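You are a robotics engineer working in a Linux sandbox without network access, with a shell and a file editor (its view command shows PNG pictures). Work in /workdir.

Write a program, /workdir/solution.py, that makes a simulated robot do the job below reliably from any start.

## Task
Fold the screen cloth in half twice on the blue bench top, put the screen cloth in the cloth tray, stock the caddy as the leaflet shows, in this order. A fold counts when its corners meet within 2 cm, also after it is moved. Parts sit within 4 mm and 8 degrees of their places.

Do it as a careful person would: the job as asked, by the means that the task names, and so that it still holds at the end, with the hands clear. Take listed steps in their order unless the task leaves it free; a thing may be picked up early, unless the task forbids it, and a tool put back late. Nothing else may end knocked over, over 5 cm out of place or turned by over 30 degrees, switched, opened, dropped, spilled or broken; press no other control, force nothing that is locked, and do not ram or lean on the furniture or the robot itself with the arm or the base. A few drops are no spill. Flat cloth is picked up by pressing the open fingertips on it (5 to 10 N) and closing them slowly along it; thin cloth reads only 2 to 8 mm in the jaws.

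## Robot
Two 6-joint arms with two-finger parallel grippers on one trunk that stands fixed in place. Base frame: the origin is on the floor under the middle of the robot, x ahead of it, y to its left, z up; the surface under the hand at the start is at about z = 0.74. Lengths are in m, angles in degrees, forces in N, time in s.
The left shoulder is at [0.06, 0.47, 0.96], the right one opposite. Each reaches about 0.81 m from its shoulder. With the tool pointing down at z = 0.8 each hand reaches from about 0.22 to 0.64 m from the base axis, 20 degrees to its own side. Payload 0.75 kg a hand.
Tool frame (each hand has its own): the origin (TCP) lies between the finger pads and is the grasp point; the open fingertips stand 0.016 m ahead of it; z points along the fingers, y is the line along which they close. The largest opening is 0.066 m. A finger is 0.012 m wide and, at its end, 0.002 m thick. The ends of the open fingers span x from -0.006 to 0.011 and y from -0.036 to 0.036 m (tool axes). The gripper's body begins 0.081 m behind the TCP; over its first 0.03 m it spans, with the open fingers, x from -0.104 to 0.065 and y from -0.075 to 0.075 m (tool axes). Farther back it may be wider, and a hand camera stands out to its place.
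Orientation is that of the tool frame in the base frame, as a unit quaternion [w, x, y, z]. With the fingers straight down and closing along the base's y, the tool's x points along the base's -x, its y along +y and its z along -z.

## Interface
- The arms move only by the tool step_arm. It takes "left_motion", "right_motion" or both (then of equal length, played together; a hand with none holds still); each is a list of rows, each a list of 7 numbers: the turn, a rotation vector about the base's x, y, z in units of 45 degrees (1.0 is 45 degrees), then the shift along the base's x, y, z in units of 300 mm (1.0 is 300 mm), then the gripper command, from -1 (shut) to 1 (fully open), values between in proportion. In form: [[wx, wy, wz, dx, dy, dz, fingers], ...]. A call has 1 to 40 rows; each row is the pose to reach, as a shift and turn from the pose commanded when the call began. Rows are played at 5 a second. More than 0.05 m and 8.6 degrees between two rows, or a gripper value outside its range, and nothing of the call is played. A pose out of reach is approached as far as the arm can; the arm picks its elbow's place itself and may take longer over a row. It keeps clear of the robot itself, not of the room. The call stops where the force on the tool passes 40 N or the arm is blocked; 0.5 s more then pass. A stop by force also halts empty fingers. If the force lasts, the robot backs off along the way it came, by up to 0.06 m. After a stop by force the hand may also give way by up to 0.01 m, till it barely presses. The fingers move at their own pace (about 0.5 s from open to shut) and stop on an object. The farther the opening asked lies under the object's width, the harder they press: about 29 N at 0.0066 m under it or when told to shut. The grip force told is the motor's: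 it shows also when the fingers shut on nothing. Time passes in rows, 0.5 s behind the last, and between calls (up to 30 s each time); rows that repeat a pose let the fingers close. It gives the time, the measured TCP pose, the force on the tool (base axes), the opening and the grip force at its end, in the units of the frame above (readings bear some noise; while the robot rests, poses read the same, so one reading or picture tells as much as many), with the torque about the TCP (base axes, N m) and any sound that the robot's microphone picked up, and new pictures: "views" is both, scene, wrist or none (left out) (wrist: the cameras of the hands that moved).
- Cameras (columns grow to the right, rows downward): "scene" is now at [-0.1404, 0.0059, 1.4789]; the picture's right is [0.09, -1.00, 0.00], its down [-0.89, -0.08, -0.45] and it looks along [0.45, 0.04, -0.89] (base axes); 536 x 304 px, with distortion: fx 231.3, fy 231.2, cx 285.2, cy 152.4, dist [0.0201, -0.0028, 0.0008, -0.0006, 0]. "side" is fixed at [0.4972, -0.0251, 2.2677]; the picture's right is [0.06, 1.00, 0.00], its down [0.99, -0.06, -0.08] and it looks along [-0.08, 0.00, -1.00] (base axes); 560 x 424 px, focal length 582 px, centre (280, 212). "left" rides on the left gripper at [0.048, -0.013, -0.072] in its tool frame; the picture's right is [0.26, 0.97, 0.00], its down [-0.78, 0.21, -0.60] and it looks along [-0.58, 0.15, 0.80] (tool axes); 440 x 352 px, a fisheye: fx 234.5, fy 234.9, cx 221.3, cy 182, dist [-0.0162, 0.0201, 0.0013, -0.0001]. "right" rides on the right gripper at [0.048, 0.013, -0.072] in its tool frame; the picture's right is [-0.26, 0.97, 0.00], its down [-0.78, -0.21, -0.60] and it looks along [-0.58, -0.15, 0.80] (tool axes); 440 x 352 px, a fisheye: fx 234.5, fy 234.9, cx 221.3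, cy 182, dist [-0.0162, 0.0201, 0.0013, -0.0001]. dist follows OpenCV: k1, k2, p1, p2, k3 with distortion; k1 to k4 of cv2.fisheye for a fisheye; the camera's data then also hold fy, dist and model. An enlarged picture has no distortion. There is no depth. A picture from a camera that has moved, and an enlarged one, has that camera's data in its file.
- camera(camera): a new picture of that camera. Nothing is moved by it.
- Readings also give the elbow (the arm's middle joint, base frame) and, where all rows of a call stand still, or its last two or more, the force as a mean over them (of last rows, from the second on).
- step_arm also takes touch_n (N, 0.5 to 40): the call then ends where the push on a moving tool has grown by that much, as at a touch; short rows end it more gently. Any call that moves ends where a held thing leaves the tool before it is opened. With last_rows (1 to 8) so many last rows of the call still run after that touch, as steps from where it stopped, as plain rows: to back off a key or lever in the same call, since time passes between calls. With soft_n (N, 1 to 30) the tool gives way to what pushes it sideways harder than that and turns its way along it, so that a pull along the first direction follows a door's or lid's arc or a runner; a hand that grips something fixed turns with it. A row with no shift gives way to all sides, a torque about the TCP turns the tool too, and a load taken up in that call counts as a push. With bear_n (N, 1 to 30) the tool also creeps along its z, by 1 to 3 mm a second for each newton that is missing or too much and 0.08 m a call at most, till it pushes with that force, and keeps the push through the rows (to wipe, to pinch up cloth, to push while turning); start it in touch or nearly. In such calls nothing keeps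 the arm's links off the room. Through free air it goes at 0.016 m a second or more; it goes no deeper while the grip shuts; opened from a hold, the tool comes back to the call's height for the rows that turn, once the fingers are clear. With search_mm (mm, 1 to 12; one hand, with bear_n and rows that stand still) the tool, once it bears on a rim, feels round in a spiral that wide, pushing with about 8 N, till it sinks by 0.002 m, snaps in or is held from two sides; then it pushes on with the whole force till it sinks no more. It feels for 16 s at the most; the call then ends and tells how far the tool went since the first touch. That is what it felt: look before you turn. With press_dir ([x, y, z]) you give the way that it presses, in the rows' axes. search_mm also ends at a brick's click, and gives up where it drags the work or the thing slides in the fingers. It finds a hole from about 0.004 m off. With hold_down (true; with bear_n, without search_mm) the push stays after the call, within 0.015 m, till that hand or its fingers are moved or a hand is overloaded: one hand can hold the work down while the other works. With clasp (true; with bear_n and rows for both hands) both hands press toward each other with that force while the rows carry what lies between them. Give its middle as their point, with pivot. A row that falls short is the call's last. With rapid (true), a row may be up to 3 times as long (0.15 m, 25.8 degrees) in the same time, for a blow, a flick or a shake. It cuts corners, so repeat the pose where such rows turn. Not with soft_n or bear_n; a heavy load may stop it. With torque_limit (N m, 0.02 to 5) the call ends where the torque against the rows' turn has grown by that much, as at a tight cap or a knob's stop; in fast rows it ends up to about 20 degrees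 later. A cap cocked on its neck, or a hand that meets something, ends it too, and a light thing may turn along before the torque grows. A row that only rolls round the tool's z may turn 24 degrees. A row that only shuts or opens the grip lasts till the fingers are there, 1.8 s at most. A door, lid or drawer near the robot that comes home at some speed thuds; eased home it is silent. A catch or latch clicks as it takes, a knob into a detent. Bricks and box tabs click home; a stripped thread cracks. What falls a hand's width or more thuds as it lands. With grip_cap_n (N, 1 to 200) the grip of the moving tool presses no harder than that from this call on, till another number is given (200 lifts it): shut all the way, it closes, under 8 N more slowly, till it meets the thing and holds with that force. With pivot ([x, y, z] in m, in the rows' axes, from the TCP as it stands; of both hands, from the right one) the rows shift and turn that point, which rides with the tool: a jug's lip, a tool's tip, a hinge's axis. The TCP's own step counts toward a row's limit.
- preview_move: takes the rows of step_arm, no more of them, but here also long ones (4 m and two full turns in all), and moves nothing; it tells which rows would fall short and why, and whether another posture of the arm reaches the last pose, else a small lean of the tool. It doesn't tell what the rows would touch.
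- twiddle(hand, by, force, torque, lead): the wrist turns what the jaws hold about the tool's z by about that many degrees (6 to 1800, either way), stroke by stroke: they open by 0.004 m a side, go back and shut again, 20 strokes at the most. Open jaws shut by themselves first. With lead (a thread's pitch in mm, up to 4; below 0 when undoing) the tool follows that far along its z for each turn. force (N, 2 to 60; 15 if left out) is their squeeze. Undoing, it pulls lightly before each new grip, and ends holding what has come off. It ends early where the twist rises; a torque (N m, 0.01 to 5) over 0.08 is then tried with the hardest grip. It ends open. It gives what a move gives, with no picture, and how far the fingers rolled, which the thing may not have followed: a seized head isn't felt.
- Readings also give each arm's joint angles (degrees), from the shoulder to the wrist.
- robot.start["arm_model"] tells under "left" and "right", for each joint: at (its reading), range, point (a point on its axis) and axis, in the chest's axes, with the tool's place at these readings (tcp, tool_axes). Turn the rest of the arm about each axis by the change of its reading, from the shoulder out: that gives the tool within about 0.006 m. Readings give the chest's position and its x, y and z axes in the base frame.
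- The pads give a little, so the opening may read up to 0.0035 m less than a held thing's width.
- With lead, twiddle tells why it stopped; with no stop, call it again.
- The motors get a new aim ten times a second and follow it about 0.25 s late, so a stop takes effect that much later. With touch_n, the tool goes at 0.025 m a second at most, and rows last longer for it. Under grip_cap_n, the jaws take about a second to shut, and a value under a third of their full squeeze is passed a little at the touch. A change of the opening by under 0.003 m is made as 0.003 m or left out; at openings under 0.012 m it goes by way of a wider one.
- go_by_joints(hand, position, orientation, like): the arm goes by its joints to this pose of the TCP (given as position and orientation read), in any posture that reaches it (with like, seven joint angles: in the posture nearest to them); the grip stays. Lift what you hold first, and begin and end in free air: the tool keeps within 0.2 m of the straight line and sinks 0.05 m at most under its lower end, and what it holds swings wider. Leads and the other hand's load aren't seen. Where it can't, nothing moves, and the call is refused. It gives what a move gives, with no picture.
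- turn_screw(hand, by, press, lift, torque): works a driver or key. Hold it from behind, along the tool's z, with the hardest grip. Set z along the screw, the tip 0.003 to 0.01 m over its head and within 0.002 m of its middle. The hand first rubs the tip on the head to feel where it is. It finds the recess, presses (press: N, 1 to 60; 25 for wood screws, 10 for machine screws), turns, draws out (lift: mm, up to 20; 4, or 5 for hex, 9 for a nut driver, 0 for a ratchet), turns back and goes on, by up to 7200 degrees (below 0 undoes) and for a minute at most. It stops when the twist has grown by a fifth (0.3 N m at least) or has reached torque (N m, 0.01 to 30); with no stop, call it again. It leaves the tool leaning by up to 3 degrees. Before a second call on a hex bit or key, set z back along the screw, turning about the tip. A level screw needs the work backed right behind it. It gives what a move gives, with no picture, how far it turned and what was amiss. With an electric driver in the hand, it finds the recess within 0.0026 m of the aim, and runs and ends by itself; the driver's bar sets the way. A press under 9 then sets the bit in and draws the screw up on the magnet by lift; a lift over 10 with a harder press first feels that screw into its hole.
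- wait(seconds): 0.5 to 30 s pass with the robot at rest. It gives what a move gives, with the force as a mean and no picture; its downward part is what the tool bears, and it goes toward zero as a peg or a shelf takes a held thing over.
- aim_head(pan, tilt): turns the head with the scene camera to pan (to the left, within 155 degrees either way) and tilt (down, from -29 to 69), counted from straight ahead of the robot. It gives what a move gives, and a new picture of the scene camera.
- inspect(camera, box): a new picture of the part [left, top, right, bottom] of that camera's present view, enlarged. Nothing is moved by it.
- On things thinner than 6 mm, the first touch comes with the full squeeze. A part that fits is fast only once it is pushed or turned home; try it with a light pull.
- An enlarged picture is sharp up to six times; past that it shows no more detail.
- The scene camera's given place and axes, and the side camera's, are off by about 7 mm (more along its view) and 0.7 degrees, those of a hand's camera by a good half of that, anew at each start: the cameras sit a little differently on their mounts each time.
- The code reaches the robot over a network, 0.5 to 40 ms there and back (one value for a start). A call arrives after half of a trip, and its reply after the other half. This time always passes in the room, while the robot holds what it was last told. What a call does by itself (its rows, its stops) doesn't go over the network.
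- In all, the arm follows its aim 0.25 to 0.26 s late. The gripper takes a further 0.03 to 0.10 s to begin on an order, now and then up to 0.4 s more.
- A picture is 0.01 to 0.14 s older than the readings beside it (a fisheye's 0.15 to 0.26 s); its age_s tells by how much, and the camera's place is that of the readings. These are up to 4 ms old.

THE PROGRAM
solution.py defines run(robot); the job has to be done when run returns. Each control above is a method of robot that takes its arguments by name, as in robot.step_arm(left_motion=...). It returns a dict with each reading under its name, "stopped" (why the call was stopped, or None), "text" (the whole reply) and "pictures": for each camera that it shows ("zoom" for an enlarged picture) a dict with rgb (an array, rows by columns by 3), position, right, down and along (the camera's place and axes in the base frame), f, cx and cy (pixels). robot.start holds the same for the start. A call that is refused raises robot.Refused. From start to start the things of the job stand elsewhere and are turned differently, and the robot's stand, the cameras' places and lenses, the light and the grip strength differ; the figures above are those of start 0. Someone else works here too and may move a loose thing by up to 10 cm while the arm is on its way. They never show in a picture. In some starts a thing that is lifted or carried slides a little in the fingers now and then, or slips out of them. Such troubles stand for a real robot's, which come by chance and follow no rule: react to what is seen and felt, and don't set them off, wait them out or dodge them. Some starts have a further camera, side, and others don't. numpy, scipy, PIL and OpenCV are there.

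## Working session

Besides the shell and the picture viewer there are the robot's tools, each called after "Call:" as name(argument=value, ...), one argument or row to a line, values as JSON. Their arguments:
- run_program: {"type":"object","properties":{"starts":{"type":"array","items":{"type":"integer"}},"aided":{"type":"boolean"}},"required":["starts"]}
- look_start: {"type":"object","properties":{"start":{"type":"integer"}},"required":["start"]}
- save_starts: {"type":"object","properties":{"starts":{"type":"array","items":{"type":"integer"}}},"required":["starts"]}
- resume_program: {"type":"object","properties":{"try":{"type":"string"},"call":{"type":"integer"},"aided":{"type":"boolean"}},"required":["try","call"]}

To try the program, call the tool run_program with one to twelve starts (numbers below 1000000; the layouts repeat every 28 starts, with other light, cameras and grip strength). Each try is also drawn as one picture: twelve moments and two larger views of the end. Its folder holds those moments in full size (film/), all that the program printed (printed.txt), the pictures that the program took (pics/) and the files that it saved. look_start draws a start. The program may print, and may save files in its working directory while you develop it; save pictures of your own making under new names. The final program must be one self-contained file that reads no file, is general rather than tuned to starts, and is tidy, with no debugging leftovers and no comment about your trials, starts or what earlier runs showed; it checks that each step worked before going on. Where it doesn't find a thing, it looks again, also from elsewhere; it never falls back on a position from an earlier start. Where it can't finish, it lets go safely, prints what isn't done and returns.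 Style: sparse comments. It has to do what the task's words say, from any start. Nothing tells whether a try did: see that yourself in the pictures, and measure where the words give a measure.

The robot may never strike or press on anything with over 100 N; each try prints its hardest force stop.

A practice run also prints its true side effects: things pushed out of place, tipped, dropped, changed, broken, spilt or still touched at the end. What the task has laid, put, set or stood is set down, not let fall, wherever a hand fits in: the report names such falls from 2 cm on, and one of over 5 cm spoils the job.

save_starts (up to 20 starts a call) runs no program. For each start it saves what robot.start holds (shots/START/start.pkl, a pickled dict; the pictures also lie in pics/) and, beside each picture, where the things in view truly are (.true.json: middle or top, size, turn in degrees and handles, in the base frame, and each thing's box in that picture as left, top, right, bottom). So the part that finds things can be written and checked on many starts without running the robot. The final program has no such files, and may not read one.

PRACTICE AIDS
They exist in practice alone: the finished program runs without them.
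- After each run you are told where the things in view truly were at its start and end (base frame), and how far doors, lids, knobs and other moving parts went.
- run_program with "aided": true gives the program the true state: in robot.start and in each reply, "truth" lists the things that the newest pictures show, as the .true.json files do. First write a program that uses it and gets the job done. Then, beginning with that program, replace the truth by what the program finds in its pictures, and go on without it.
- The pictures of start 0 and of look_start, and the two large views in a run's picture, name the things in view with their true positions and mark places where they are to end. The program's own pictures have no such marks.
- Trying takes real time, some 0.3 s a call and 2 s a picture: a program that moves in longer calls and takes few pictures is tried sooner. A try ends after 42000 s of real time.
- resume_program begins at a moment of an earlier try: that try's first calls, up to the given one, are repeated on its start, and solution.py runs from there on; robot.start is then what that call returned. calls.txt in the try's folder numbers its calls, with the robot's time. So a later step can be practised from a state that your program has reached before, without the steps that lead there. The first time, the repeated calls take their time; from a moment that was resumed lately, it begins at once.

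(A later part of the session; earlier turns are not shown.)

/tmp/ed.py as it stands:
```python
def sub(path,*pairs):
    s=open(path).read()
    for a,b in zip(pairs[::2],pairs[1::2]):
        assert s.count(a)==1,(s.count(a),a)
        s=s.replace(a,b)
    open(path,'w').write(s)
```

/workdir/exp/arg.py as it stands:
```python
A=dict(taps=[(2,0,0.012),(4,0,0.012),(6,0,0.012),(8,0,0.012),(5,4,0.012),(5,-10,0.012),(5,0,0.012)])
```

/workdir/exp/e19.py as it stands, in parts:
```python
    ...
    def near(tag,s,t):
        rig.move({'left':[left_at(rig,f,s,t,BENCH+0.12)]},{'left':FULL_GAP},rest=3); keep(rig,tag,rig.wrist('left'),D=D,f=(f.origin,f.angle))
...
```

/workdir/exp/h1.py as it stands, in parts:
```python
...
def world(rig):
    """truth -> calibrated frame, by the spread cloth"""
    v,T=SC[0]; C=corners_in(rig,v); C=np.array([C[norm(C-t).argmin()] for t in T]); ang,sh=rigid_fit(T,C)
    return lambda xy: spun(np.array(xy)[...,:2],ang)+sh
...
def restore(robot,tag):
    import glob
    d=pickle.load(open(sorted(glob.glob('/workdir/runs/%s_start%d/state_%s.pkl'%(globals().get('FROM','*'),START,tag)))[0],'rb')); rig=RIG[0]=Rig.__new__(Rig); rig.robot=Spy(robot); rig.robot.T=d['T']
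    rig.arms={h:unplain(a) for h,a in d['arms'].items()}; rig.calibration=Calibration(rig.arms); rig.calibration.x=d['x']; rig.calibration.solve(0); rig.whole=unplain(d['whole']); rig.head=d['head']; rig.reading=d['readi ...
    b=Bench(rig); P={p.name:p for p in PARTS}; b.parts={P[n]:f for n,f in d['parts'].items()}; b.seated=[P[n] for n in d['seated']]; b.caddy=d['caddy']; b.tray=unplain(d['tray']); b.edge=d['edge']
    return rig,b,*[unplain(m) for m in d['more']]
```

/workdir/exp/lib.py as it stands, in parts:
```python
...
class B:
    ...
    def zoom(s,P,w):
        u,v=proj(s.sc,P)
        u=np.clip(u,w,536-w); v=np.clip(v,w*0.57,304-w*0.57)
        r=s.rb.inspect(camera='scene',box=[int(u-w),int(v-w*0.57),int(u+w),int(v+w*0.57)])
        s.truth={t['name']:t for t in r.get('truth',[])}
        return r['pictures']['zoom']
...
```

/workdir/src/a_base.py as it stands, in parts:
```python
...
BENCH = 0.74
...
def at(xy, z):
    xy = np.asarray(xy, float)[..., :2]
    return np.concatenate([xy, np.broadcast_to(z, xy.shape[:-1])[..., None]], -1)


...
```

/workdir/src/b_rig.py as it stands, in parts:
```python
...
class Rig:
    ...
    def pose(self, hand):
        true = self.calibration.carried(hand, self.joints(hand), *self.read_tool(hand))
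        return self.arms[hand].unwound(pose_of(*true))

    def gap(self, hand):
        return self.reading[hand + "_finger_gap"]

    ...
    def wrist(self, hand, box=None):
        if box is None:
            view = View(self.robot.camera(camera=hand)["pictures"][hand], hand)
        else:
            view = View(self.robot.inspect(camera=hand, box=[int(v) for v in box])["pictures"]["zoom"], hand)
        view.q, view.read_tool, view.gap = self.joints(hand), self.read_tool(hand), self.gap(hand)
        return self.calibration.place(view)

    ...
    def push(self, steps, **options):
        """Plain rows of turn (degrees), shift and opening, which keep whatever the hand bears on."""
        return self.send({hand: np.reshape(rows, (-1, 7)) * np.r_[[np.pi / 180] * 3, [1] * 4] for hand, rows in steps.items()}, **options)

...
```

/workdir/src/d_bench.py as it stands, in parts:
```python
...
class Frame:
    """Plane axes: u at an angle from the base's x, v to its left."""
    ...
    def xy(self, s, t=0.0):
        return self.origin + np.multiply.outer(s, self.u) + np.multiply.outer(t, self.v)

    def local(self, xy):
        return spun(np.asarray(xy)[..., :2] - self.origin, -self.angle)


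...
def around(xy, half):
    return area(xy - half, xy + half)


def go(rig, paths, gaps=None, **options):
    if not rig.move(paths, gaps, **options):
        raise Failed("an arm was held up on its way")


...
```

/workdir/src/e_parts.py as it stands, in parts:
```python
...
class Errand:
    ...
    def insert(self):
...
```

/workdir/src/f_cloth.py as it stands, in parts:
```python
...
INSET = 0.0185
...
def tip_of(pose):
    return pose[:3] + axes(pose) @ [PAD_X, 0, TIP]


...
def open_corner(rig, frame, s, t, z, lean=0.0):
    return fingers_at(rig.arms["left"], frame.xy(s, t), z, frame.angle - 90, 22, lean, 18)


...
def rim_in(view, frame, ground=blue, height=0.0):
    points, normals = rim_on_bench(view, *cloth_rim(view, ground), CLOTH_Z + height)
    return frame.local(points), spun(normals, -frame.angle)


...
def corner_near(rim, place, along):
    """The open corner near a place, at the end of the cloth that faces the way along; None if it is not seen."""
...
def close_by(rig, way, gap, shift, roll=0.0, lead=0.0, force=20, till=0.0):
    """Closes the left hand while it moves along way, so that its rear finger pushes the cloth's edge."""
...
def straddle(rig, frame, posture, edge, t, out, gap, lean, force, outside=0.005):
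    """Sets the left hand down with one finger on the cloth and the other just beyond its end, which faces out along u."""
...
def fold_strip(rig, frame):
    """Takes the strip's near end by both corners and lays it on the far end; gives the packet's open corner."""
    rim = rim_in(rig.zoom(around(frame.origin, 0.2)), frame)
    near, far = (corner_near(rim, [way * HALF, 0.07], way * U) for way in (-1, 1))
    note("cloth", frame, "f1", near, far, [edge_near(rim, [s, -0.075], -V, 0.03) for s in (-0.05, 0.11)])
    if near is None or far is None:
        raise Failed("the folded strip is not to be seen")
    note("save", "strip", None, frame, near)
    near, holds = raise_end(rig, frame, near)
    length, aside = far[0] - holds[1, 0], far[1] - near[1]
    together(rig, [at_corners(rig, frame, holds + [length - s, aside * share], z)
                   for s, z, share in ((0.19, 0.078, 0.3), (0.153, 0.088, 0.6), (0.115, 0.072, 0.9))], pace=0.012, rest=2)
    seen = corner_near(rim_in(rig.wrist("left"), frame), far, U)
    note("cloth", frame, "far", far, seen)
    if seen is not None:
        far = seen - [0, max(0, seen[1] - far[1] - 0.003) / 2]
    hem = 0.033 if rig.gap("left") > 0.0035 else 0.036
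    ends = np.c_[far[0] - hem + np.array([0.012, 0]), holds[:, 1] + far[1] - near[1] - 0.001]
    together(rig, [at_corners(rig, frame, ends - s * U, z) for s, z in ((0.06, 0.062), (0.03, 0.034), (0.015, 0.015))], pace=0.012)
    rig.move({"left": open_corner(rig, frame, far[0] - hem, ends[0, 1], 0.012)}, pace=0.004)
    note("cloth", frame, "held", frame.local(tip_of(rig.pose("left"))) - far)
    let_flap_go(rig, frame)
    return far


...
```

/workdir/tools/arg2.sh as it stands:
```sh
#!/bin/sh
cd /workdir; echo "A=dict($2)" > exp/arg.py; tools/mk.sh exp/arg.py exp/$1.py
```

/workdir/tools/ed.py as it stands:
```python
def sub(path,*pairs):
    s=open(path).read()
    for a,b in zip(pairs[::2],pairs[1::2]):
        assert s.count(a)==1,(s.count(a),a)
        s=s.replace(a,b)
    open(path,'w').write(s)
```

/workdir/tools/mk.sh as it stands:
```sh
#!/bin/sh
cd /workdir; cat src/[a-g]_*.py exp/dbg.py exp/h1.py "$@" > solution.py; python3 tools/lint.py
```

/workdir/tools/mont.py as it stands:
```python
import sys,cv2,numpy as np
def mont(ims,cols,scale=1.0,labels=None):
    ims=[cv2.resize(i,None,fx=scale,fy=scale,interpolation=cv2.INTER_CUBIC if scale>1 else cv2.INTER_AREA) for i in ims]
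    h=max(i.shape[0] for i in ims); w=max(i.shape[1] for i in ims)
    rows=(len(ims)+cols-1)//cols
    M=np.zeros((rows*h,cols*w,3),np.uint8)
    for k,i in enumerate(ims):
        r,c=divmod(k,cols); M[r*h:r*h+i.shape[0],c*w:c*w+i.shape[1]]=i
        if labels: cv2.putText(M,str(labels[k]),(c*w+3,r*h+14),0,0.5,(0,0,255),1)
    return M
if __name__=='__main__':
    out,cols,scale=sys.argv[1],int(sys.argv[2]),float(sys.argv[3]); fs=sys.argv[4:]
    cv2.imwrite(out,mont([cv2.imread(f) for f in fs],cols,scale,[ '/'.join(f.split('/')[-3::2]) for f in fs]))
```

```bash
cd /workdir && python3 - <<'E'
import sys; sys.path.insert(0,'tools')
from ed import sub
sub('src/f_cloth.py', "holds[:, 1] + far[1] - near[1] - 0.001]", "holds[:, 1] + far[1] - near[1] - 0.003]")
E
cat > exp/e86.py <<'E'
FROM='279' if START>520 else '278'
Z=[]
def say(rig,frame,tag):
    rig.zoom(around(frame.xy(0.0),0.2)); Q=tc(rig); L=np.c_[frame.local(world(rig)(Q)),Q[:,2]-0.741]; P=rig.pose('left'); p=tip_of(P); p=np.r_[frame.local(p),p[2]-BENCH]
    if tag=='land': Z[:]=p,L[2],L[3]
    log('T %-6s#%d'%(tag,rig.robot.n),'gap %.1f'%(rig.gap('left')*1000),'tip',((p-Z[0])*1000).round(1),'lean %.1f'%P[5],'F',rig.reading['left_force'],'c2,c1',mm([L[2]-Z[1],L[1]-Z[1]]),'c0-c3',mm([L[0]-L[3]]),'c3',mm([L[3]-Z[2]]))
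    rig.wrist('left',[130,40,330,200])
def run(robot):
    rig,bench,frame,corner=restore(robot,'strip'); gap,loose=0.04,0.013
    go(rig, {"left": open_corner(rig, frame, corner[0] + 0.015, corner[1] - 0.005, 0.05)}, {"left": gap}, rest=2, grip_cap_n=200)
    seen = corner_near(rim_in(rig.wrist("left"), frame), corner, -U)
    corner = corner if seen is None else np.array([seen[0], max(seen[1], corner[1] - 0.0015)])
    slant = Frame(frame.xy(*corner - INSET * V), frame.angle + 5)
    straddle(rig, slant, open_corner, 0.0, 0.0, -1, gap, A.get('lean',2.7), A.get('force',8))
    say(rig,frame,'land')
    if A.get('stages'):
        done=0
        for parts in np.array_split(np.linspace(0.1,1,10),A['stages']):
            x=(gap-loose)/2*parts+A.get('lead',0.004)*np.minimum(1,3*parts)
            rig.push({'left':[[0,0,0,*at(slant.u*(a-done),0),gap+(loose-gap)*p] for a,p in zip(x,parts)]},grip_cap_n=20); done=x[-1]
            say(rig,frame,'stage')
    else:
        close_by(rig, slant.u, gap, (gap - loose) / 2, lead=A.get('lead',0.004), till=loose)
        say(rig,frame,'loose')
E
sh tools/arg2.sh e86 "stages=0"
```

```text
(no output)
```

Call:
resume_program(
  try="279_start530",
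  call=60,
  aided=true,
)

```text
start 530: the program ran to its end; ended at 121 s after 14 calls; force stops 0; side effects: cs cloth is still touched; picture: runs/284_start530/film.png
truly, at the start (base frame, m): screen cloth middle [0.482, 0.06, 0.741], its own corners [[0.323, 0.198, 0.741], [0.343, -0.098, 0.741], [0.64, -0.073, 0.742], [0.619, 0.214, 0.741]], 100% lying open; blue bench top top [0.635, 0.025, 0.74], turned -90.0 degrees; cloth tray inside top [0.485, 0.36, 0.744], turned -90.0 degrees; cleaning caddy middle [0.604, -0.38, 0.754], turned 75.0 degrees; solvent bottle middle [0.412, -0.305, 0.793], turned 83.0 degrees; screen spray middle [0.472, -0.381, 0.794], turned 127.0 degrees; finger cot tube middle [0.458, -0.194, 0.775], turned 31.0 degrees; air blower middle [0.422, -0.475, 0.794], turned -167.0 degrees; swab tube middle [0.301, -0.421, 0.783], turned -62.0 degrees; lens brush middle [0.645, -0.109, 0.78], turned 153.0 degrees; inspection torch middle [0.476, -0.254, 0.782], turned -149.0 degrees; sticker tub middle [0.372, -0.154, 0.769], turned 71.0 degrees
truly, at the end (base frame, m): screen cloth middle [0.442, 0.103, 0.744], its own corners [[0.568, 0.192, 0.741], [0.315, 0.16, 0.746], [0.315, 0.161, 0.745], [0.587, 0.174, 0.742]], 48% lying open; blue bench top top [0.635, 0.025, 0.74], turned -90.0 degrees; cloth tray inside top [0.485, 0.36, 0.744], turned -90.0 degrees; cleaning caddy middle [0.604, -0.38, 0.754], turned 75.0 degrees; solvent bottle middle [0.412, -0.305, 0.793], turned 83.0 degrees; screen spray middle [0.472, -0.381, 0.794], turned 127.0 degrees; finger cot tube middle [0.458, -0.194, 0.775], turned 31.0 degrees; air blower middle [0.422, -0.475, 0.794], turned -167.0 degrees; swab tube middle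 [0.301, -0.421, 0.783], turned -62.0 degrees; lens brush middle [0.645, -0.109, 0.78], turned 153.0 degrees; inspection torch middle [0.476, -0.254, 0.782], turned -149.0 degrees; sticker tub middle [0.372, -0.154, 0.769], turned 71.0 degrees; cloth tray middle [0.485, 0.36, 0.752], turned -90.0 degrees
```

Call:
resume_program(
  try="278_start506",
  call=60,
  aided=true,
)

```text
start 506: the program ran to its end; ended at 118 s after 12 calls; force stops 0; side effects: cs cloth is still touched; picture: runs/285_start506/film.png
truly, at the start (base frame, m): screen cloth middle [0.481, -0.008, 0.741], its own corners [[0.313, 0.12, 0.741], [0.352, -0.175, 0.741], [0.647, -0.131, 0.742], [0.608, 0.155, 0.741]], 100% lying open; blue bench top top [0.585, -0.025, 0.74], turned -90.0 degrees; cloth tray inside top [0.435, 0.31, 0.744], turned -90.0 degrees; cleaning caddy middle [0.577, -0.279, 0.754], turned -90.0 degrees; solvent bottle middle [0.414, -0.362, 0.793], turned -158.0 degrees; screen spray middle [0.302, -0.279, 0.794], turned 130.0 degrees; finger cot tube middle [0.563, -0.492, 0.775], turned -1.0 degrees; air blower middle [0.291, -0.413, 0.794], turned 99.0 degrees; swab tube middle [0.467, -0.485, 0.783], turned -121.0 degrees; lens brush middle [0.429, -0.276, 0.78], turned -69.0 degrees; inspection torch middle [0.362, -0.579, 0.782], turned 43.0 degrees; sticker tub middle [0.374, -0.206, 0.769], turned -63.0 degrees; cloth tray middle [0.435, 0.31, 0.752], turned -90.0 degrees
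truly, at the end (base frame, m): screen cloth middle [0.416, 0.065, 0.743], its own corners [[0.565, 0.135, 0.741], [0.286, 0.135, 0.745], [0.289, 0.13, 0.741], [0.564, 0.124, 0.742]], 49% lying open; blue bench top top [0.585, -0.025, 0.74], turned -90.0 degrees; cloth tray inside top [0.435, 0.31, 0.744], turned -90.0 degrees; cleaning caddy middle [0.577, -0.279, 0.754], turned -90.0 degrees; solvent bottle middle [0.414, -0.362, 0.793], turned -158.0 degrees; screen spray middle [0.302, -0.279, 0.794], turned 130.0 degrees; finger cot tube middle [0.563, -0.492, 0.775], turned -1.0 degrees; air blower middle [0.291, -0.413, 0.794], turned 99.0 degrees; swab tube middle [0.467, -0.485, 0.783], turned -121.0 degrees; lens brush middle [0.429, -0.276, 0.78], turned -69.0 degrees; inspection torch middle [0.362, -0.579, 0.782], turned 43.0 degrees; sticker tub middle [0.374, -0.206, 0.769], turned -63.0 degrees; cloth tray middle [0.435, 0.31, 0.752], turned -90.0 degrees
```

```bash
cd /workdir; for d in runs/28[45]_*; do echo $d; cat $d/log.txt; done;  sh tools/arg2.sh e86 "stages=5"
```

```text
runs/284_start530
N land #9 [-4.4  3.5] None 3.5 3.2
T land  #10 gap 40.7 tip [0. 0. 0.] lean 3.2 F [-6.5, 10.0, 17.5] c2,c1 (0 0 0) (2 3 2) c0-c3 (4 5 2) c3 (0 0 0)
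T loose #13 gap 12.9 tip [13.4 -0.6 -0.1] lean 2.5 F [-9.6, 5.9, 15.9] c2,c1 (22 1 4) (22 0 5) c0-c3 (-18 19 -1) c3 (-3 2 1)
runs/285_start506
N land #7 [-4.1  3.4] None 3.8 3.4
T land  #8 gap 40.3 tip [0. 0. 0.] lean 3.4 F [-1.7, 4.6, 9.2] c2,c1 (0 0 0) (6 6 2) c0-c3 (5 8 1) c3 (0 0 0)
T loose #11 gap 12.0 tip [11.4  0.   0.2] lean 3.3 F [-11.3, 9.1, 12.6] c2,c1 (22 -1 0) (19 4 4) c0-c3 (1 11 -1) c3 (-1 1 1)
```

Call:
resume_program(
  try="279_start530",
  call=60,
  aided=true,
)

```text
start 530: the program ran to its end; ended at 123 s after 25 calls; force stops 0; side effects: cs cloth is still touched; picture: runs/286_start530/film.png
truly, at the start (base frame, m): screen cloth middle [0.482, 0.06, 0.741], its own corners [[0.323, 0.198, 0.741], [0.343, -0.098, 0.741], [0.64, -0.073, 0.742], [0.619, 0.214, 0.741]], 100% lying open; blue bench top top [0.635, 0.025, 0.74], turned -90.0 degrees; cloth tray inside top [0.485, 0.36, 0.744], turned -90.0 degrees; cleaning caddy middle [0.604, -0.38, 0.754], turned 75.0 degrees; solvent bottle middle [0.412, -0.305, 0.793], turned 83.0 degrees; screen spray middle [0.472, -0.381, 0.794], turned 127.0 degrees; finger cot tube middle [0.458, -0.194, 0.775], turned 31.0 degrees; air blower middle [0.422, -0.475, 0.794], turned -167.0 degrees; swab tube middle [0.301, -0.421, 0.783], turned -62.0 degrees; lens brush middle [0.645, -0.109, 0.78], turned 153.0 degrees; inspection torch middle [0.476, -0.254, 0.782], turned -149.0 degrees; sticker tub middle [0.372, -0.154, 0.769], turned 71.0 degrees
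truly, at the end (base frame, m): screen cloth middle [0.446, 0.1, 0.743], its own corners [[0.587, 0.181, 0.742], [0.316, 0.16, 0.746], [0.319, 0.158, 0.741], [0.587, 0.174, 0.741]], 49% lying open; blue bench top top [0.635, 0.025, 0.74], turned -90.0 degrees; cloth tray inside top [0.485, 0.36, 0.744], turned -90.0 degrees; cleaning caddy middle [0.604, -0.38, 0.754], turned 75.0 degrees; solvent bottle middle [0.412, -0.305, 0.793], turned 83.0 degrees; screen spray middle [0.472, -0.381, 0.794], turned 127.0 degrees; finger cot tube middle [0.458, -0.194, 0.775], turned 31.0 degrees; air blower middle [0.422, -0.475, 0.794], turned -167.0 degrees; swab tube middle [0.301, -0.421, 0.783], turned -62.0 degrees; lens brush middle [0.645, -0.109, 0.78], turned 153.0 degrees; inspection torch middle [0.476, -0.254, 0.782], turned -149.0 degrees; sticker tub middle [0.372, -0.154, 0.769], turned 71.0 degrees; cloth tray middle [0.485, 0.36, 0.752], turned -90.0 degrees
```

Call:
resume_program(
  try="278_start506",
  call=60,
  aided=true,
)

```text
start 506: the program ran to its end; ended at 121 s after 24 calls; force stops 0; side effects: cs cloth is still touched; picture: runs/287_start506/film.png
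truly, at the start (base frame, m): screen cloth middle [0.481, -0.008, 0.741], its own corners [[0.313, 0.12, 0.741], [0.352, -0.175, 0.741], [0.647, -0.131, 0.742], [0.608, 0.155, 0.741]], 100% lying open; blue bench top top [0.585, -0.025, 0.74], turned -90.0 degrees; cloth tray inside top [0.435, 0.31, 0.744], turned -90.0 degrees; cleaning caddy middle [0.577, -0.279, 0.754], turned -90.0 degrees; solvent bottle middle [0.414, -0.362, 0.793], turned -158.0 degrees; screen spray middle [0.302, -0.279, 0.794], turned 130.0 degrees; finger cot tube middle [0.563, -0.492, 0.775], turned -1.0 degrees; air blower middle [0.291, -0.413, 0.794], turned 99.0 degrees; swab tube middle [0.467, -0.485, 0.783], turned -121.0 degrees; lens brush middle [0.429, -0.276, 0.78], turned -69.0 degrees; inspection torch middle [0.362, -0.579, 0.782], turned 43.0 degrees; sticker tub middle [0.374, -0.206, 0.769], turned -63.0 degrees; cloth tray middle [0.435, 0.31, 0.752], turned -90.0 degrees
truly, at the end (base frame, m): screen cloth middle [0.417, 0.064, 0.743], its own corners [[0.568, 0.132, 0.742], [0.289, 0.135, 0.745], [0.294, 0.131, 0.741], [0.565, 0.123, 0.741]], 49% lying open; blue bench top top [0.585, -0.025, 0.74], turned -90.0 degrees; cloth tray inside top [0.435, 0.31, 0.744], turned -90.0 degrees; cleaning caddy middle [0.577, -0.279, 0.754], turned -90.0 degrees; solvent bottle middle [0.414, -0.362, 0.793], turned -158.0 degrees; screen spray middle [0.302, -0.279, 0.794], turned 130.0 degrees; finger cot tube middle [0.563, -0.492, 0.775], turned -1.0 degrees; air blower middle [0.291, -0.413, 0.794], turned 99.0 degrees; swab tube middle [0.467, -0.485, 0.783], turned -121.0 degrees; lens brush middle [0.429, -0.276, 0.78], turned -69.0 degrees; inspection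 torch middle [0.362, -0.579, 0.782], turned 43.0 degrees; sticker tub middle [0.374, -0.206, 0.769], turned -63.0 degrees; cloth tray middle [0.435, 0.31, 0.752], turned -90.0 degrees
```

```bash
cd /workdir; for d in runs/28[67]_*; do echo $d; cat $d/log.txt; done; python3 tools/mont.py /tmp/m.png 4 1.0 $(ls runs/286_*/s_*l.png | tail -6) $(ls runs/284_*/s_*l.png | tail -1) $(ls runs/284_*/s_*z.png | tail -1) $(ls runs/287_*/s_*l.png | tail -3) $(ls runs/285_*/s_*l.png | tail -1)
```

```text
runs/286_start530
N land #8 [-4.7  3.8] None 3.5 3.1
T land  #9 gap 40.3 tip [0. 0. 0.] lean 3.1 F [-5.6, 8.4, 15.8] c2,c1 (0 0 0) (2 3 2) c0-c3 (4 5 2) c3 (0 0 0)
T stage #12 gap 35.5 tip [-2.3 -0.4 -0.4] lean 2.5 F [-15.6, 12.1, 20.7] c2,c1 (-2 -2 0) (-3 1 2) c0-c3 (1 7 1) c3 (-1 1 0)
T stage #15 gap 27.4 tip [ 3.4 -1.7  0.1] lean 2.9 F [-11.0, 4.6, 17.0] c2,c1 (6 -3 0) (5 -1 5) c0-c3 (1 7 1) c3 (-3 2 0)
T stage #18 gap 22.6 tip [ 6.9 -1.8  0.1] lean 3.1 F [-11.1, 4.7, 14.0] c2,c1 (11 -4 0) (10 -2 6) c0-c3 (1 7 1) c3 (-3 2 0)
T stage #21 gap 17.4 tip [11.9 -1.5  0.3] lean 2.9 F [-9.3, 4.7, 15.4] c2,c1 (24 -2 0) (18 -0 6) c0-c3 (1 7 1) c3 (-3 2 0)
T stage #24 gap 10.4 tip [15.  -1.1  0.8] lean 3.3 F [-8.0, 3.0, 12.7] c2,c1 (27 -2 0) (25 0 5) c0-c3 (1 7 1) c3 (-3 2 0)
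runs/287_start506
N land #7 [-5.1  4.4] None 3.9 2.9
T land  #8 gap 40.3 tip [0. 0. 0.] lean 2.9 F [-3.8, 6.7, 12.8] c2,c1 (0 0 0) (5 8 2) c0-c3 (5 8 1) c3 (0 0 0)
T stage #11 gap 34.5 tip [ 2.3 -0.3 -0.1] lean 3.3 F [-9.8, 11.7, 13.2] c2,c1 (1 0 0) (5 8 2) c0-c3 (5 8 1) c3 (0 0 0)
T stage #14 gap 28.1 tip [ 5.1 -0.1  0.2] lean 2.8 F [-9.7, 9.4, 13.7] c2,c1 (7 0 0) (7 6 10) c0-c3 (4 8 1) c3 (0 0 0)
T stage #17 gap 23.7 tip [ 8.9 -0.3  0.2] lean 2.8 F [-9.6, 8.8, 14.7] c2,c1 (15 0 0) (13 5 11) c0-c3 (4 8 1) c3 (0 0 0)
T stage #20 gap 17.3 tip [11.5 -0.5  0.4] lean 2.9 F [-8.9, 8.0, 13.0] c2,c1 (20 0 0) (16 4 8) c0-c3 (3 9 1) c3 (0 0 0)
T stage #23 gap 12.2 tip [15.1 -0.7  0.4] lean 3.1 F [-6.9, 6.5, 14.5] c2,c1 (27 1 0) (22 5 4) c0-c3 (3 9 1) c3 (0 0 0)
```

View /tmp/m.png

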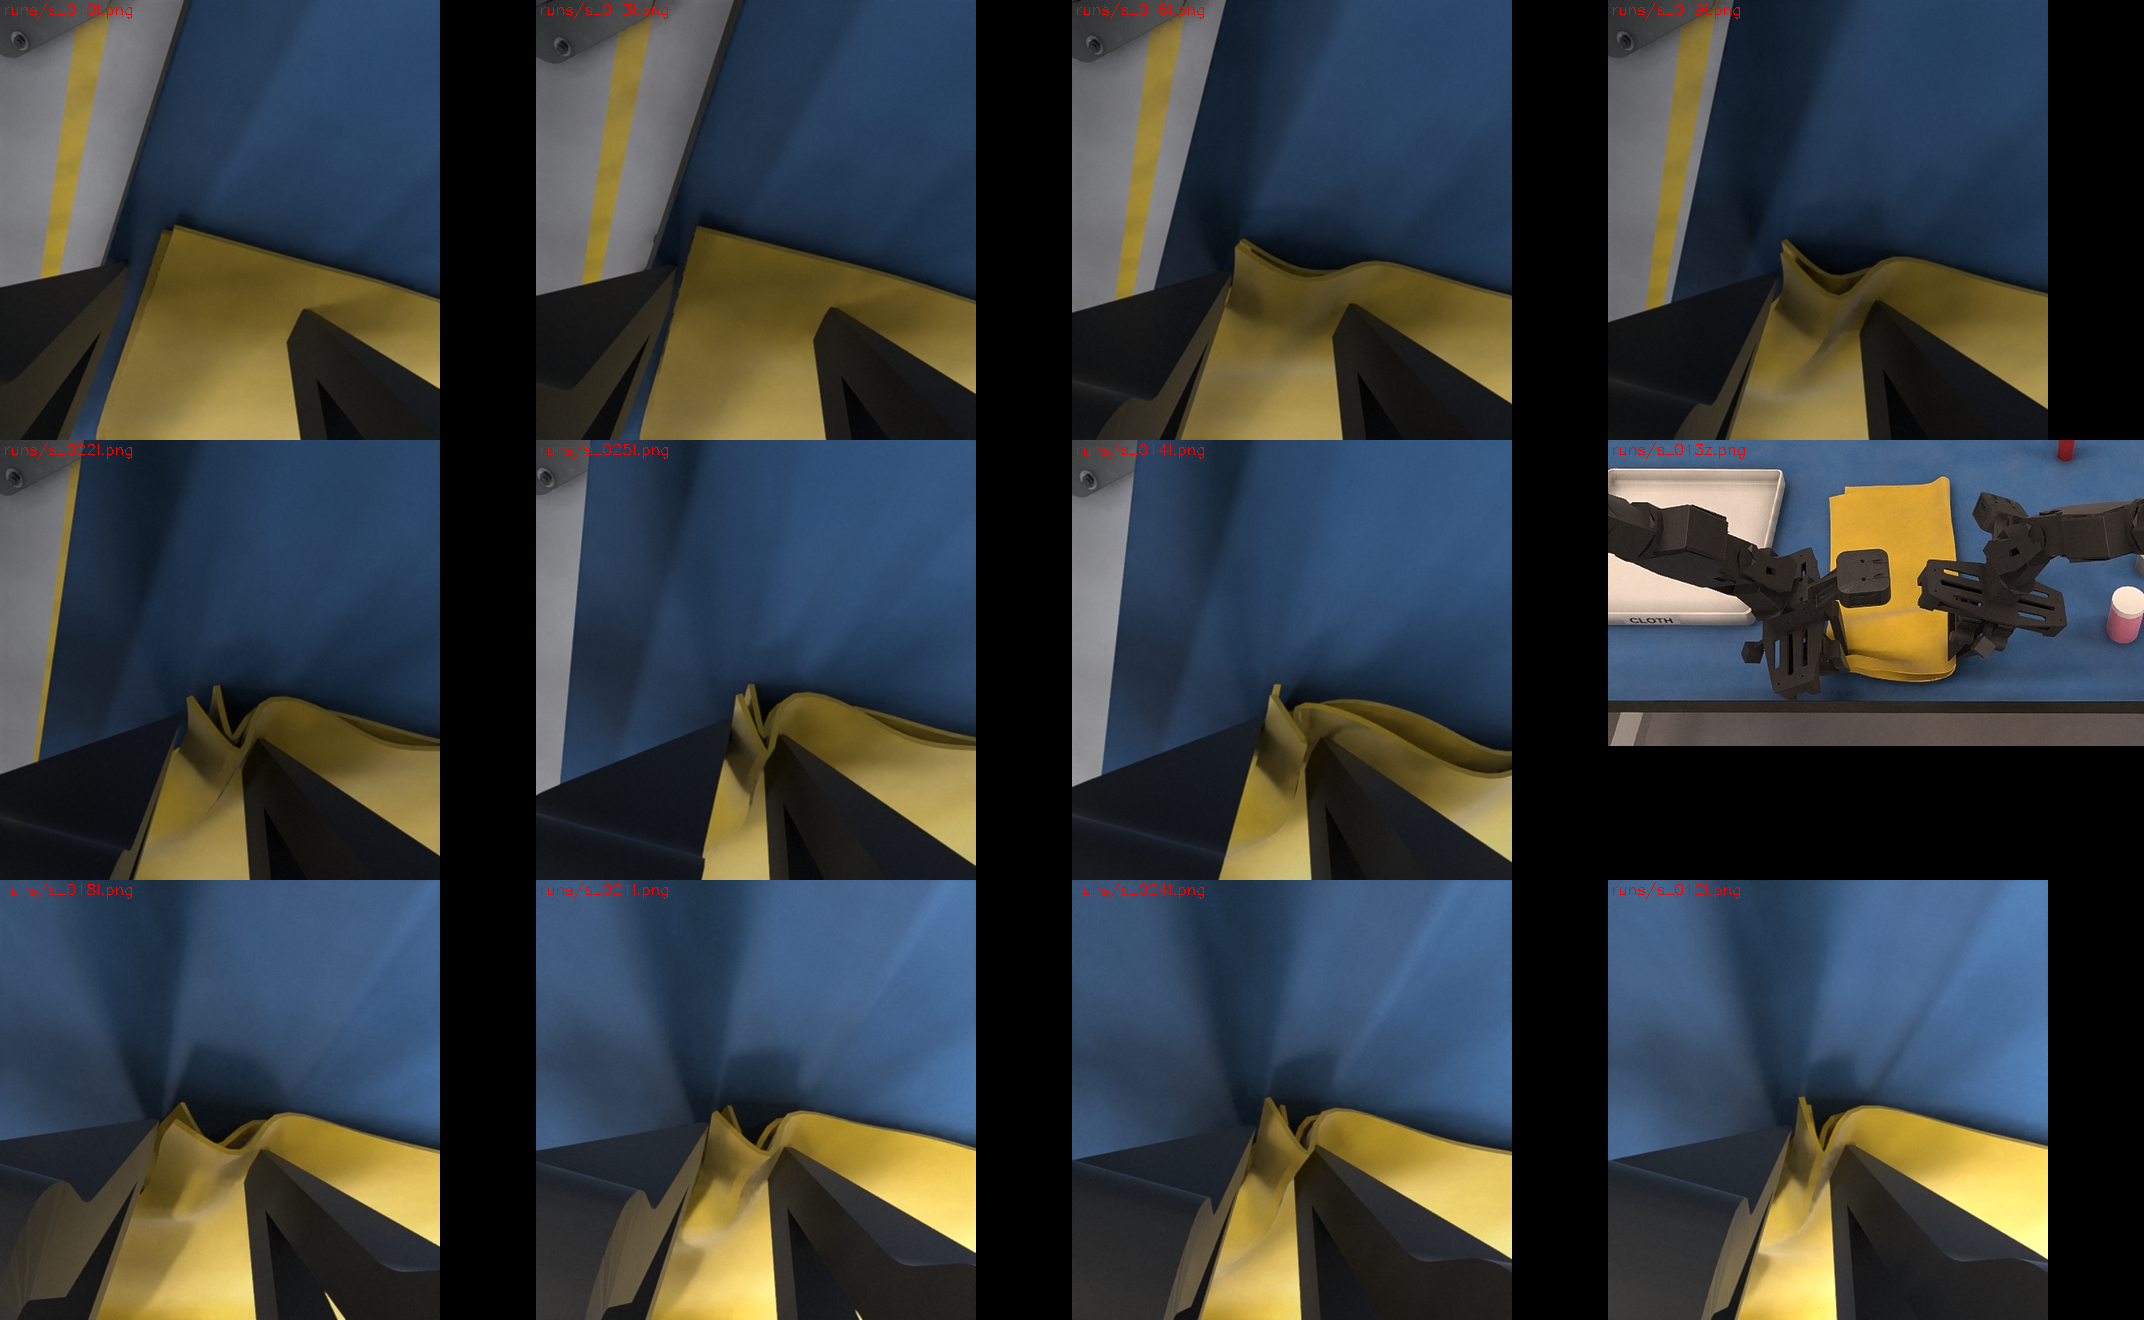

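```bash
cd /workdir
python3 - <<'E'
import sys; sys.path.insert(0,'tools')
from ed import sub
sub('exp/e86.py', """    else:
        close_by""", """    elif 'pre' in A:
        parts=np.r_[0,0,0,np.linspace(0,1,A['rows']+1)[1:],1,1]; x=(gap-loose)/2*parts+A['pre']+(A.get('lead',0.004)-A['pre'])*parts; x[0]/=2
        rig.push({'left':[[0,0,0,*at(slant.u*a,0),gap+(loose-gap)*p] for a,p in zip(x,parts)]},grip_cap_n=20)
        say(rig,frame,'loose')
    else:
        close_by""", "    rig,bench,frame,corner=restore(robot,'strip');", "    A.update(A.get('by',{}).get(int(os.getcwd().split('/')[-1][:3]),{})); log({k:v for k,v in A.items() if k!='by'})\n    rig,bench,frame,corner=restore(robot,'strip');")
E
sh tools/arg2.sh e86 "by={288:dict(pre=0.006,rows=10),289:dict(pre=0.006,rows=25),290:dict(lean=2.2)}"
```

```text
(no output)
```

Call:
resume_program(
  try="279_start530",
  call=60,
  aided=true,
)

```text
start 530: the program ran to its end; ended at 120 s after 13 calls; force stops 0; side effects: cs cloth is still touched; picture: runs/288_start530/film.png
truly, at the start (base frame, m): screen cloth middle [0.482, 0.06, 0.741], its own corners [[0.323, 0.198, 0.741], [0.343, -0.098, 0.741], [0.64, -0.073, 0.742], [0.619, 0.214, 0.741]], 100% lying open; blue bench top top [0.635, 0.025, 0.74], turned -90.0 degrees; cloth tray inside top [0.485, 0.36, 0.744], turned -90.0 degrees; cleaning caddy middle [0.604, -0.38, 0.754], turned 75.0 degrees; solvent bottle middle [0.412, -0.305, 0.793], turned 83.0 degrees; screen spray middle [0.472, -0.381, 0.794], turned 127.0 degrees; finger cot tube middle [0.458, -0.194, 0.775], turned 31.0 degrees; air blower middle [0.422, -0.475, 0.794], turned -167.0 degrees; swab tube middle [0.301, -0.421, 0.783], turned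 -62.0 degrees; lens brush middle [0.645, -0.109, 0.78], turned 153.0 degrees; inspection torch middle [0.476, -0.254, 0.782], turned -149.0 degrees; sticker tub middle [0.372, -0.154, 0.769], turned 71.0 degrees
truly, at the end (base frame, m): screen cloth middle [0.448, 0.1, 0.743], its own corners [[0.593, 0.177, 0.743], [0.315, 0.16, 0.75], [0.318, 0.159, 0.741], [0.59, 0.172, 0.741]], 49% lying open; blue bench top top [0.635, 0.025, 0.74], turned -90.0 degrees; cloth tray inside top [0.485, 0.36, 0.744], turned -90.0 degrees; cleaning caddy middle [0.604, -0.38, 0.754], turned 75.0 degrees; solvent bottle middle [0.412, -0.305, 0.793], turned 83.0 degrees; screen spray middle [0.472, -0.381, 0.794], turned 127.0 degrees; finger cot tube middle [0.458, -0.194, 0.775], turned 31.0 degrees; air blower middle [0.422, -0.475, 0.794], turned -167.0 degrees; swab tube middle [0.301, -0.421, 0.783], turned -62.0 degrees; lens brush middle [0.645, -0.109, 0.78], turned 153.0 degrees; inspection torch middle [0.476, -0.254, 0.782], turned -149.0 degrees; sticker tub middle [0.372, -0.154, 0.769], turned 71.0 degrees; cloth tray middle [0.485, 0.36, 0.752], turned -90.0 degrees
```

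Call:
resume_program(
  try="279_start530",
  call=60,
  aided=true,
)

```text
start 530: the program ran to its end; ended at 127 s after 13 calls; force stops 0; side effects: cs cloth is still touched; picture: runs/289_start530/film.png
truly, at the start (base frame, m): screen cloth middle [0.482, 0.06, 0.741], its own corners [[0.323, 0.198, 0.741], [0.343, -0.098, 0.741], [0.64, -0.073, 0.742], [0.619, 0.214, 0.741]], 100% lying open; blue bench top top [0.635, 0.025, 0.74], turned -90.0 degrees; cloth tray inside top [0.485, 0.36, 0.744], turned -90.0 degrees; cleaning caddy middle [0.604, -0.38, 0.754], turned 75.0 degrees; solvent bottle middle [0.412, -0.305, 0.793], turned 83.0 degrees; screen spray middle [0.472, -0.381, 0.794], turned 127.0 degrees; finger cot tube middle [0.458, -0.194, 0.775], turned 31.0 degrees; air blower middle [0.422, -0.475, 0.794], turned -167.0 degrees; swab tube middle [0.301, -0.421, 0.783], turned -62.0 degrees; lens brush middle [0.645, -0.109, 0.78], turned 153.0 degrees; inspection torch middle [0.476, -0.254, 0.782], turned -149.0 degrees; sticker tub middle [0.372, -0.154, 0.769], turned 71.0 degrees
truly, at the end (base frame, m): screen cloth middle [0.448, 0.099, 0.743], its own corners [[0.593, 0.177, 0.743], [0.318, 0.159, 0.751], [0.322, 0.159, 0.741], [0.59, 0.172, 0.741]], 49% lying open; blue bench top top [0.635, 0.025, 0.74], turned -90.0 degrees; cloth tray inside top [0.485, 0.36, 0.744], turned -90.0 degrees; cleaning caddy middle [0.604, -0.38, 0.754], turned 75.0 degrees; solvent bottle middle [0.412, -0.305, 0.793], turned 83.0 degrees; screen spray middle [0.472, -0.381, 0.794], turned 127.0 degrees; finger cot tube middle [0.458, -0.194, 0.775], turned 31.0 degrees; air blower middle [0.422, -0.475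, 0.794], turned -167.0 degrees; swab tube middle [0.301, -0.421, 0.783], turned -62.0 degrees; lens brush middle [0.645, -0.109, 0.78], turned 153.0 degrees; inspection torch middle [0.476, -0.254, 0.782], turned -149.0 degrees; sticker tub middle [0.372, -0.154, 0.769], turned 71.0 degrees; cloth tray middle [0.485, 0.36, 0.752], turned -90.0 degrees
```

Call:
resume_program(
  try="279_start530",
  call=60,
  aided=true,
)

```text
start 530: the program ran to its end; ended at 120 s after 13 calls; force stops 0; side effects: cs cloth is still touched; picture: runs/290_start530/film.png
truly, at the start (base frame, m): screen cloth middle [0.482, 0.06, 0.741], its own corners [[0.323, 0.198, 0.741], [0.343, -0.098, 0.741], [0.64, -0.073, 0.742], [0.619, 0.214, 0.741]], 100% lying open; blue bench top top [0.635, 0.025, 0.74], turned -90.0 degrees; cloth tray inside top [0.485, 0.36, 0.744], turned -90.0 degrees; cleaning caddy middle [0.604, -0.38, 0.754], turned 75.0 degrees; solvent bottle middle [0.412, -0.305, 0.793], turned 83.0 degrees; screen spray middle [0.472, -0.381, 0.794], turned 127.0 degrees; finger cot tube middle [0.458, -0.194, 0.775], turned 31.0 degrees; air blower middle [0.422, -0.475, 0.794], turned -167.0 degrees; swab tube middle [0.301, -0.421, 0.783], turned -62.0 degrees; lens brush middle [0.645, -0.109, 0.78], turned 153.0 degrees; inspection torch middle [0.476, -0.254, 0.782], turned -149.0 degrees; sticker tub middle [0.372, -0.154, 0.769], turned 71.0 degrees
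truly, at the end (base frame, m): screen cloth middle [0.448, 0.099, 0.743], its own corners [[0.593, 0.177, 0.743], [0.315, 0.158, 0.757], [0.318, 0.158, 0.741], [0.59, 0.172, 0.741]], 49% lying open; blue bench top top [0.635, 0.025, 0.74], turned -90.0 degrees; cloth tray inside top [0.485, 0.36, 0.744], turned -90.0 degrees; cleaning caddy middle [0.604, -0.38, 0.754], turned 75.0 degrees; solvent bottle middle [0.412, -0.305, 0.793], turned 83.0 degrees; screen spray middle [0.472, -0.381, 0.794], turned 127.0 degrees; finger cot tube middle [0.458, -0.194, 0.775], turned 31.0 degrees; air blower middle [0.422, -0.475, 0.794], turned -167.0 degrees; swab tube middle [0.301, -0.421, 0.783], turned -62.0 degrees; lens brush middle [0.645, -0.109, 0.78], turned 153.0 degrees; inspection torch middle [0.476, -0.254, 0.782], turned -149.0 degrees; sticker tub middle [0.372, -0.154, 0.769], turned 71.0 degrees; cloth tray middle [0.485, 0.36, 0.752], turned -90.0 degrees
```

```bash
cd /workdir; for d in runs/28[89]_* runs/290_*; do echo $d; cat $d/log.txt; done
```

```text
runs/288_start530
{'pre': 0.006, 'rows': 10}
N land #8 [-5.5  4.1] None 3.4 3.2
T land  #9 gap 40.7 tip [0. 0. 0.] lean 3.2 F [-7.1, 9.8, 14.5] c2,c1 (0 0 0) (2 3 2) c0-c3 (3 5 2) c3 (0 0 0)
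T loose #12 gap 12.9 tip [14.9 -0.1  0.5] lean 3.0 F [-11.5, 7.7, 15.6] c2,c1 (25 -1 0) (22 0 9) c0-c3 (3 5 2) c3 (0 0 0)
runs/289_start530
{'pre': 0.006, 'rows': 25}
N land #8 [-5.   4.2] None 3.5 3.1
T land  #9 gap 40.3 tip [0. 0. 0.] lean 3.1 F [-1.0, 7.4, 16.4] c2,c1 (0 0 0) (2 4 2) c0-c3 (4 5 2) c3 (0 0 0)
T loose #12 gap 12.9 tip [17.3  0.3  0.5] lean 3.7 F [-5.8, 5.2, 13.8] c2,c1 (28 -0 0) (24 0 10) c0-c3 (3 5 2) c3 (0 0 0)
runs/290_start530
{'lean': 2.2}
N land #8 [-5.   3.3] None 3.4 2.9
T land  #9 gap 40.3 tip [0. 0. 0.] lean 2.9 F [-7.7, 8.4, 14.1] c2,c1 (0 0 0) (3 3 4) c0-c3 (4 5 2) c3 (0 0 0)
T loose #12 gap 12.6 tip [13.4  0.1  0.9] lean 2.2 F [-11.2, 7.6, 18.8] c2,c1 (23 -1 0) (20 -0 16) c0-c3 (3 5 2) c3 (0 0 0)
```

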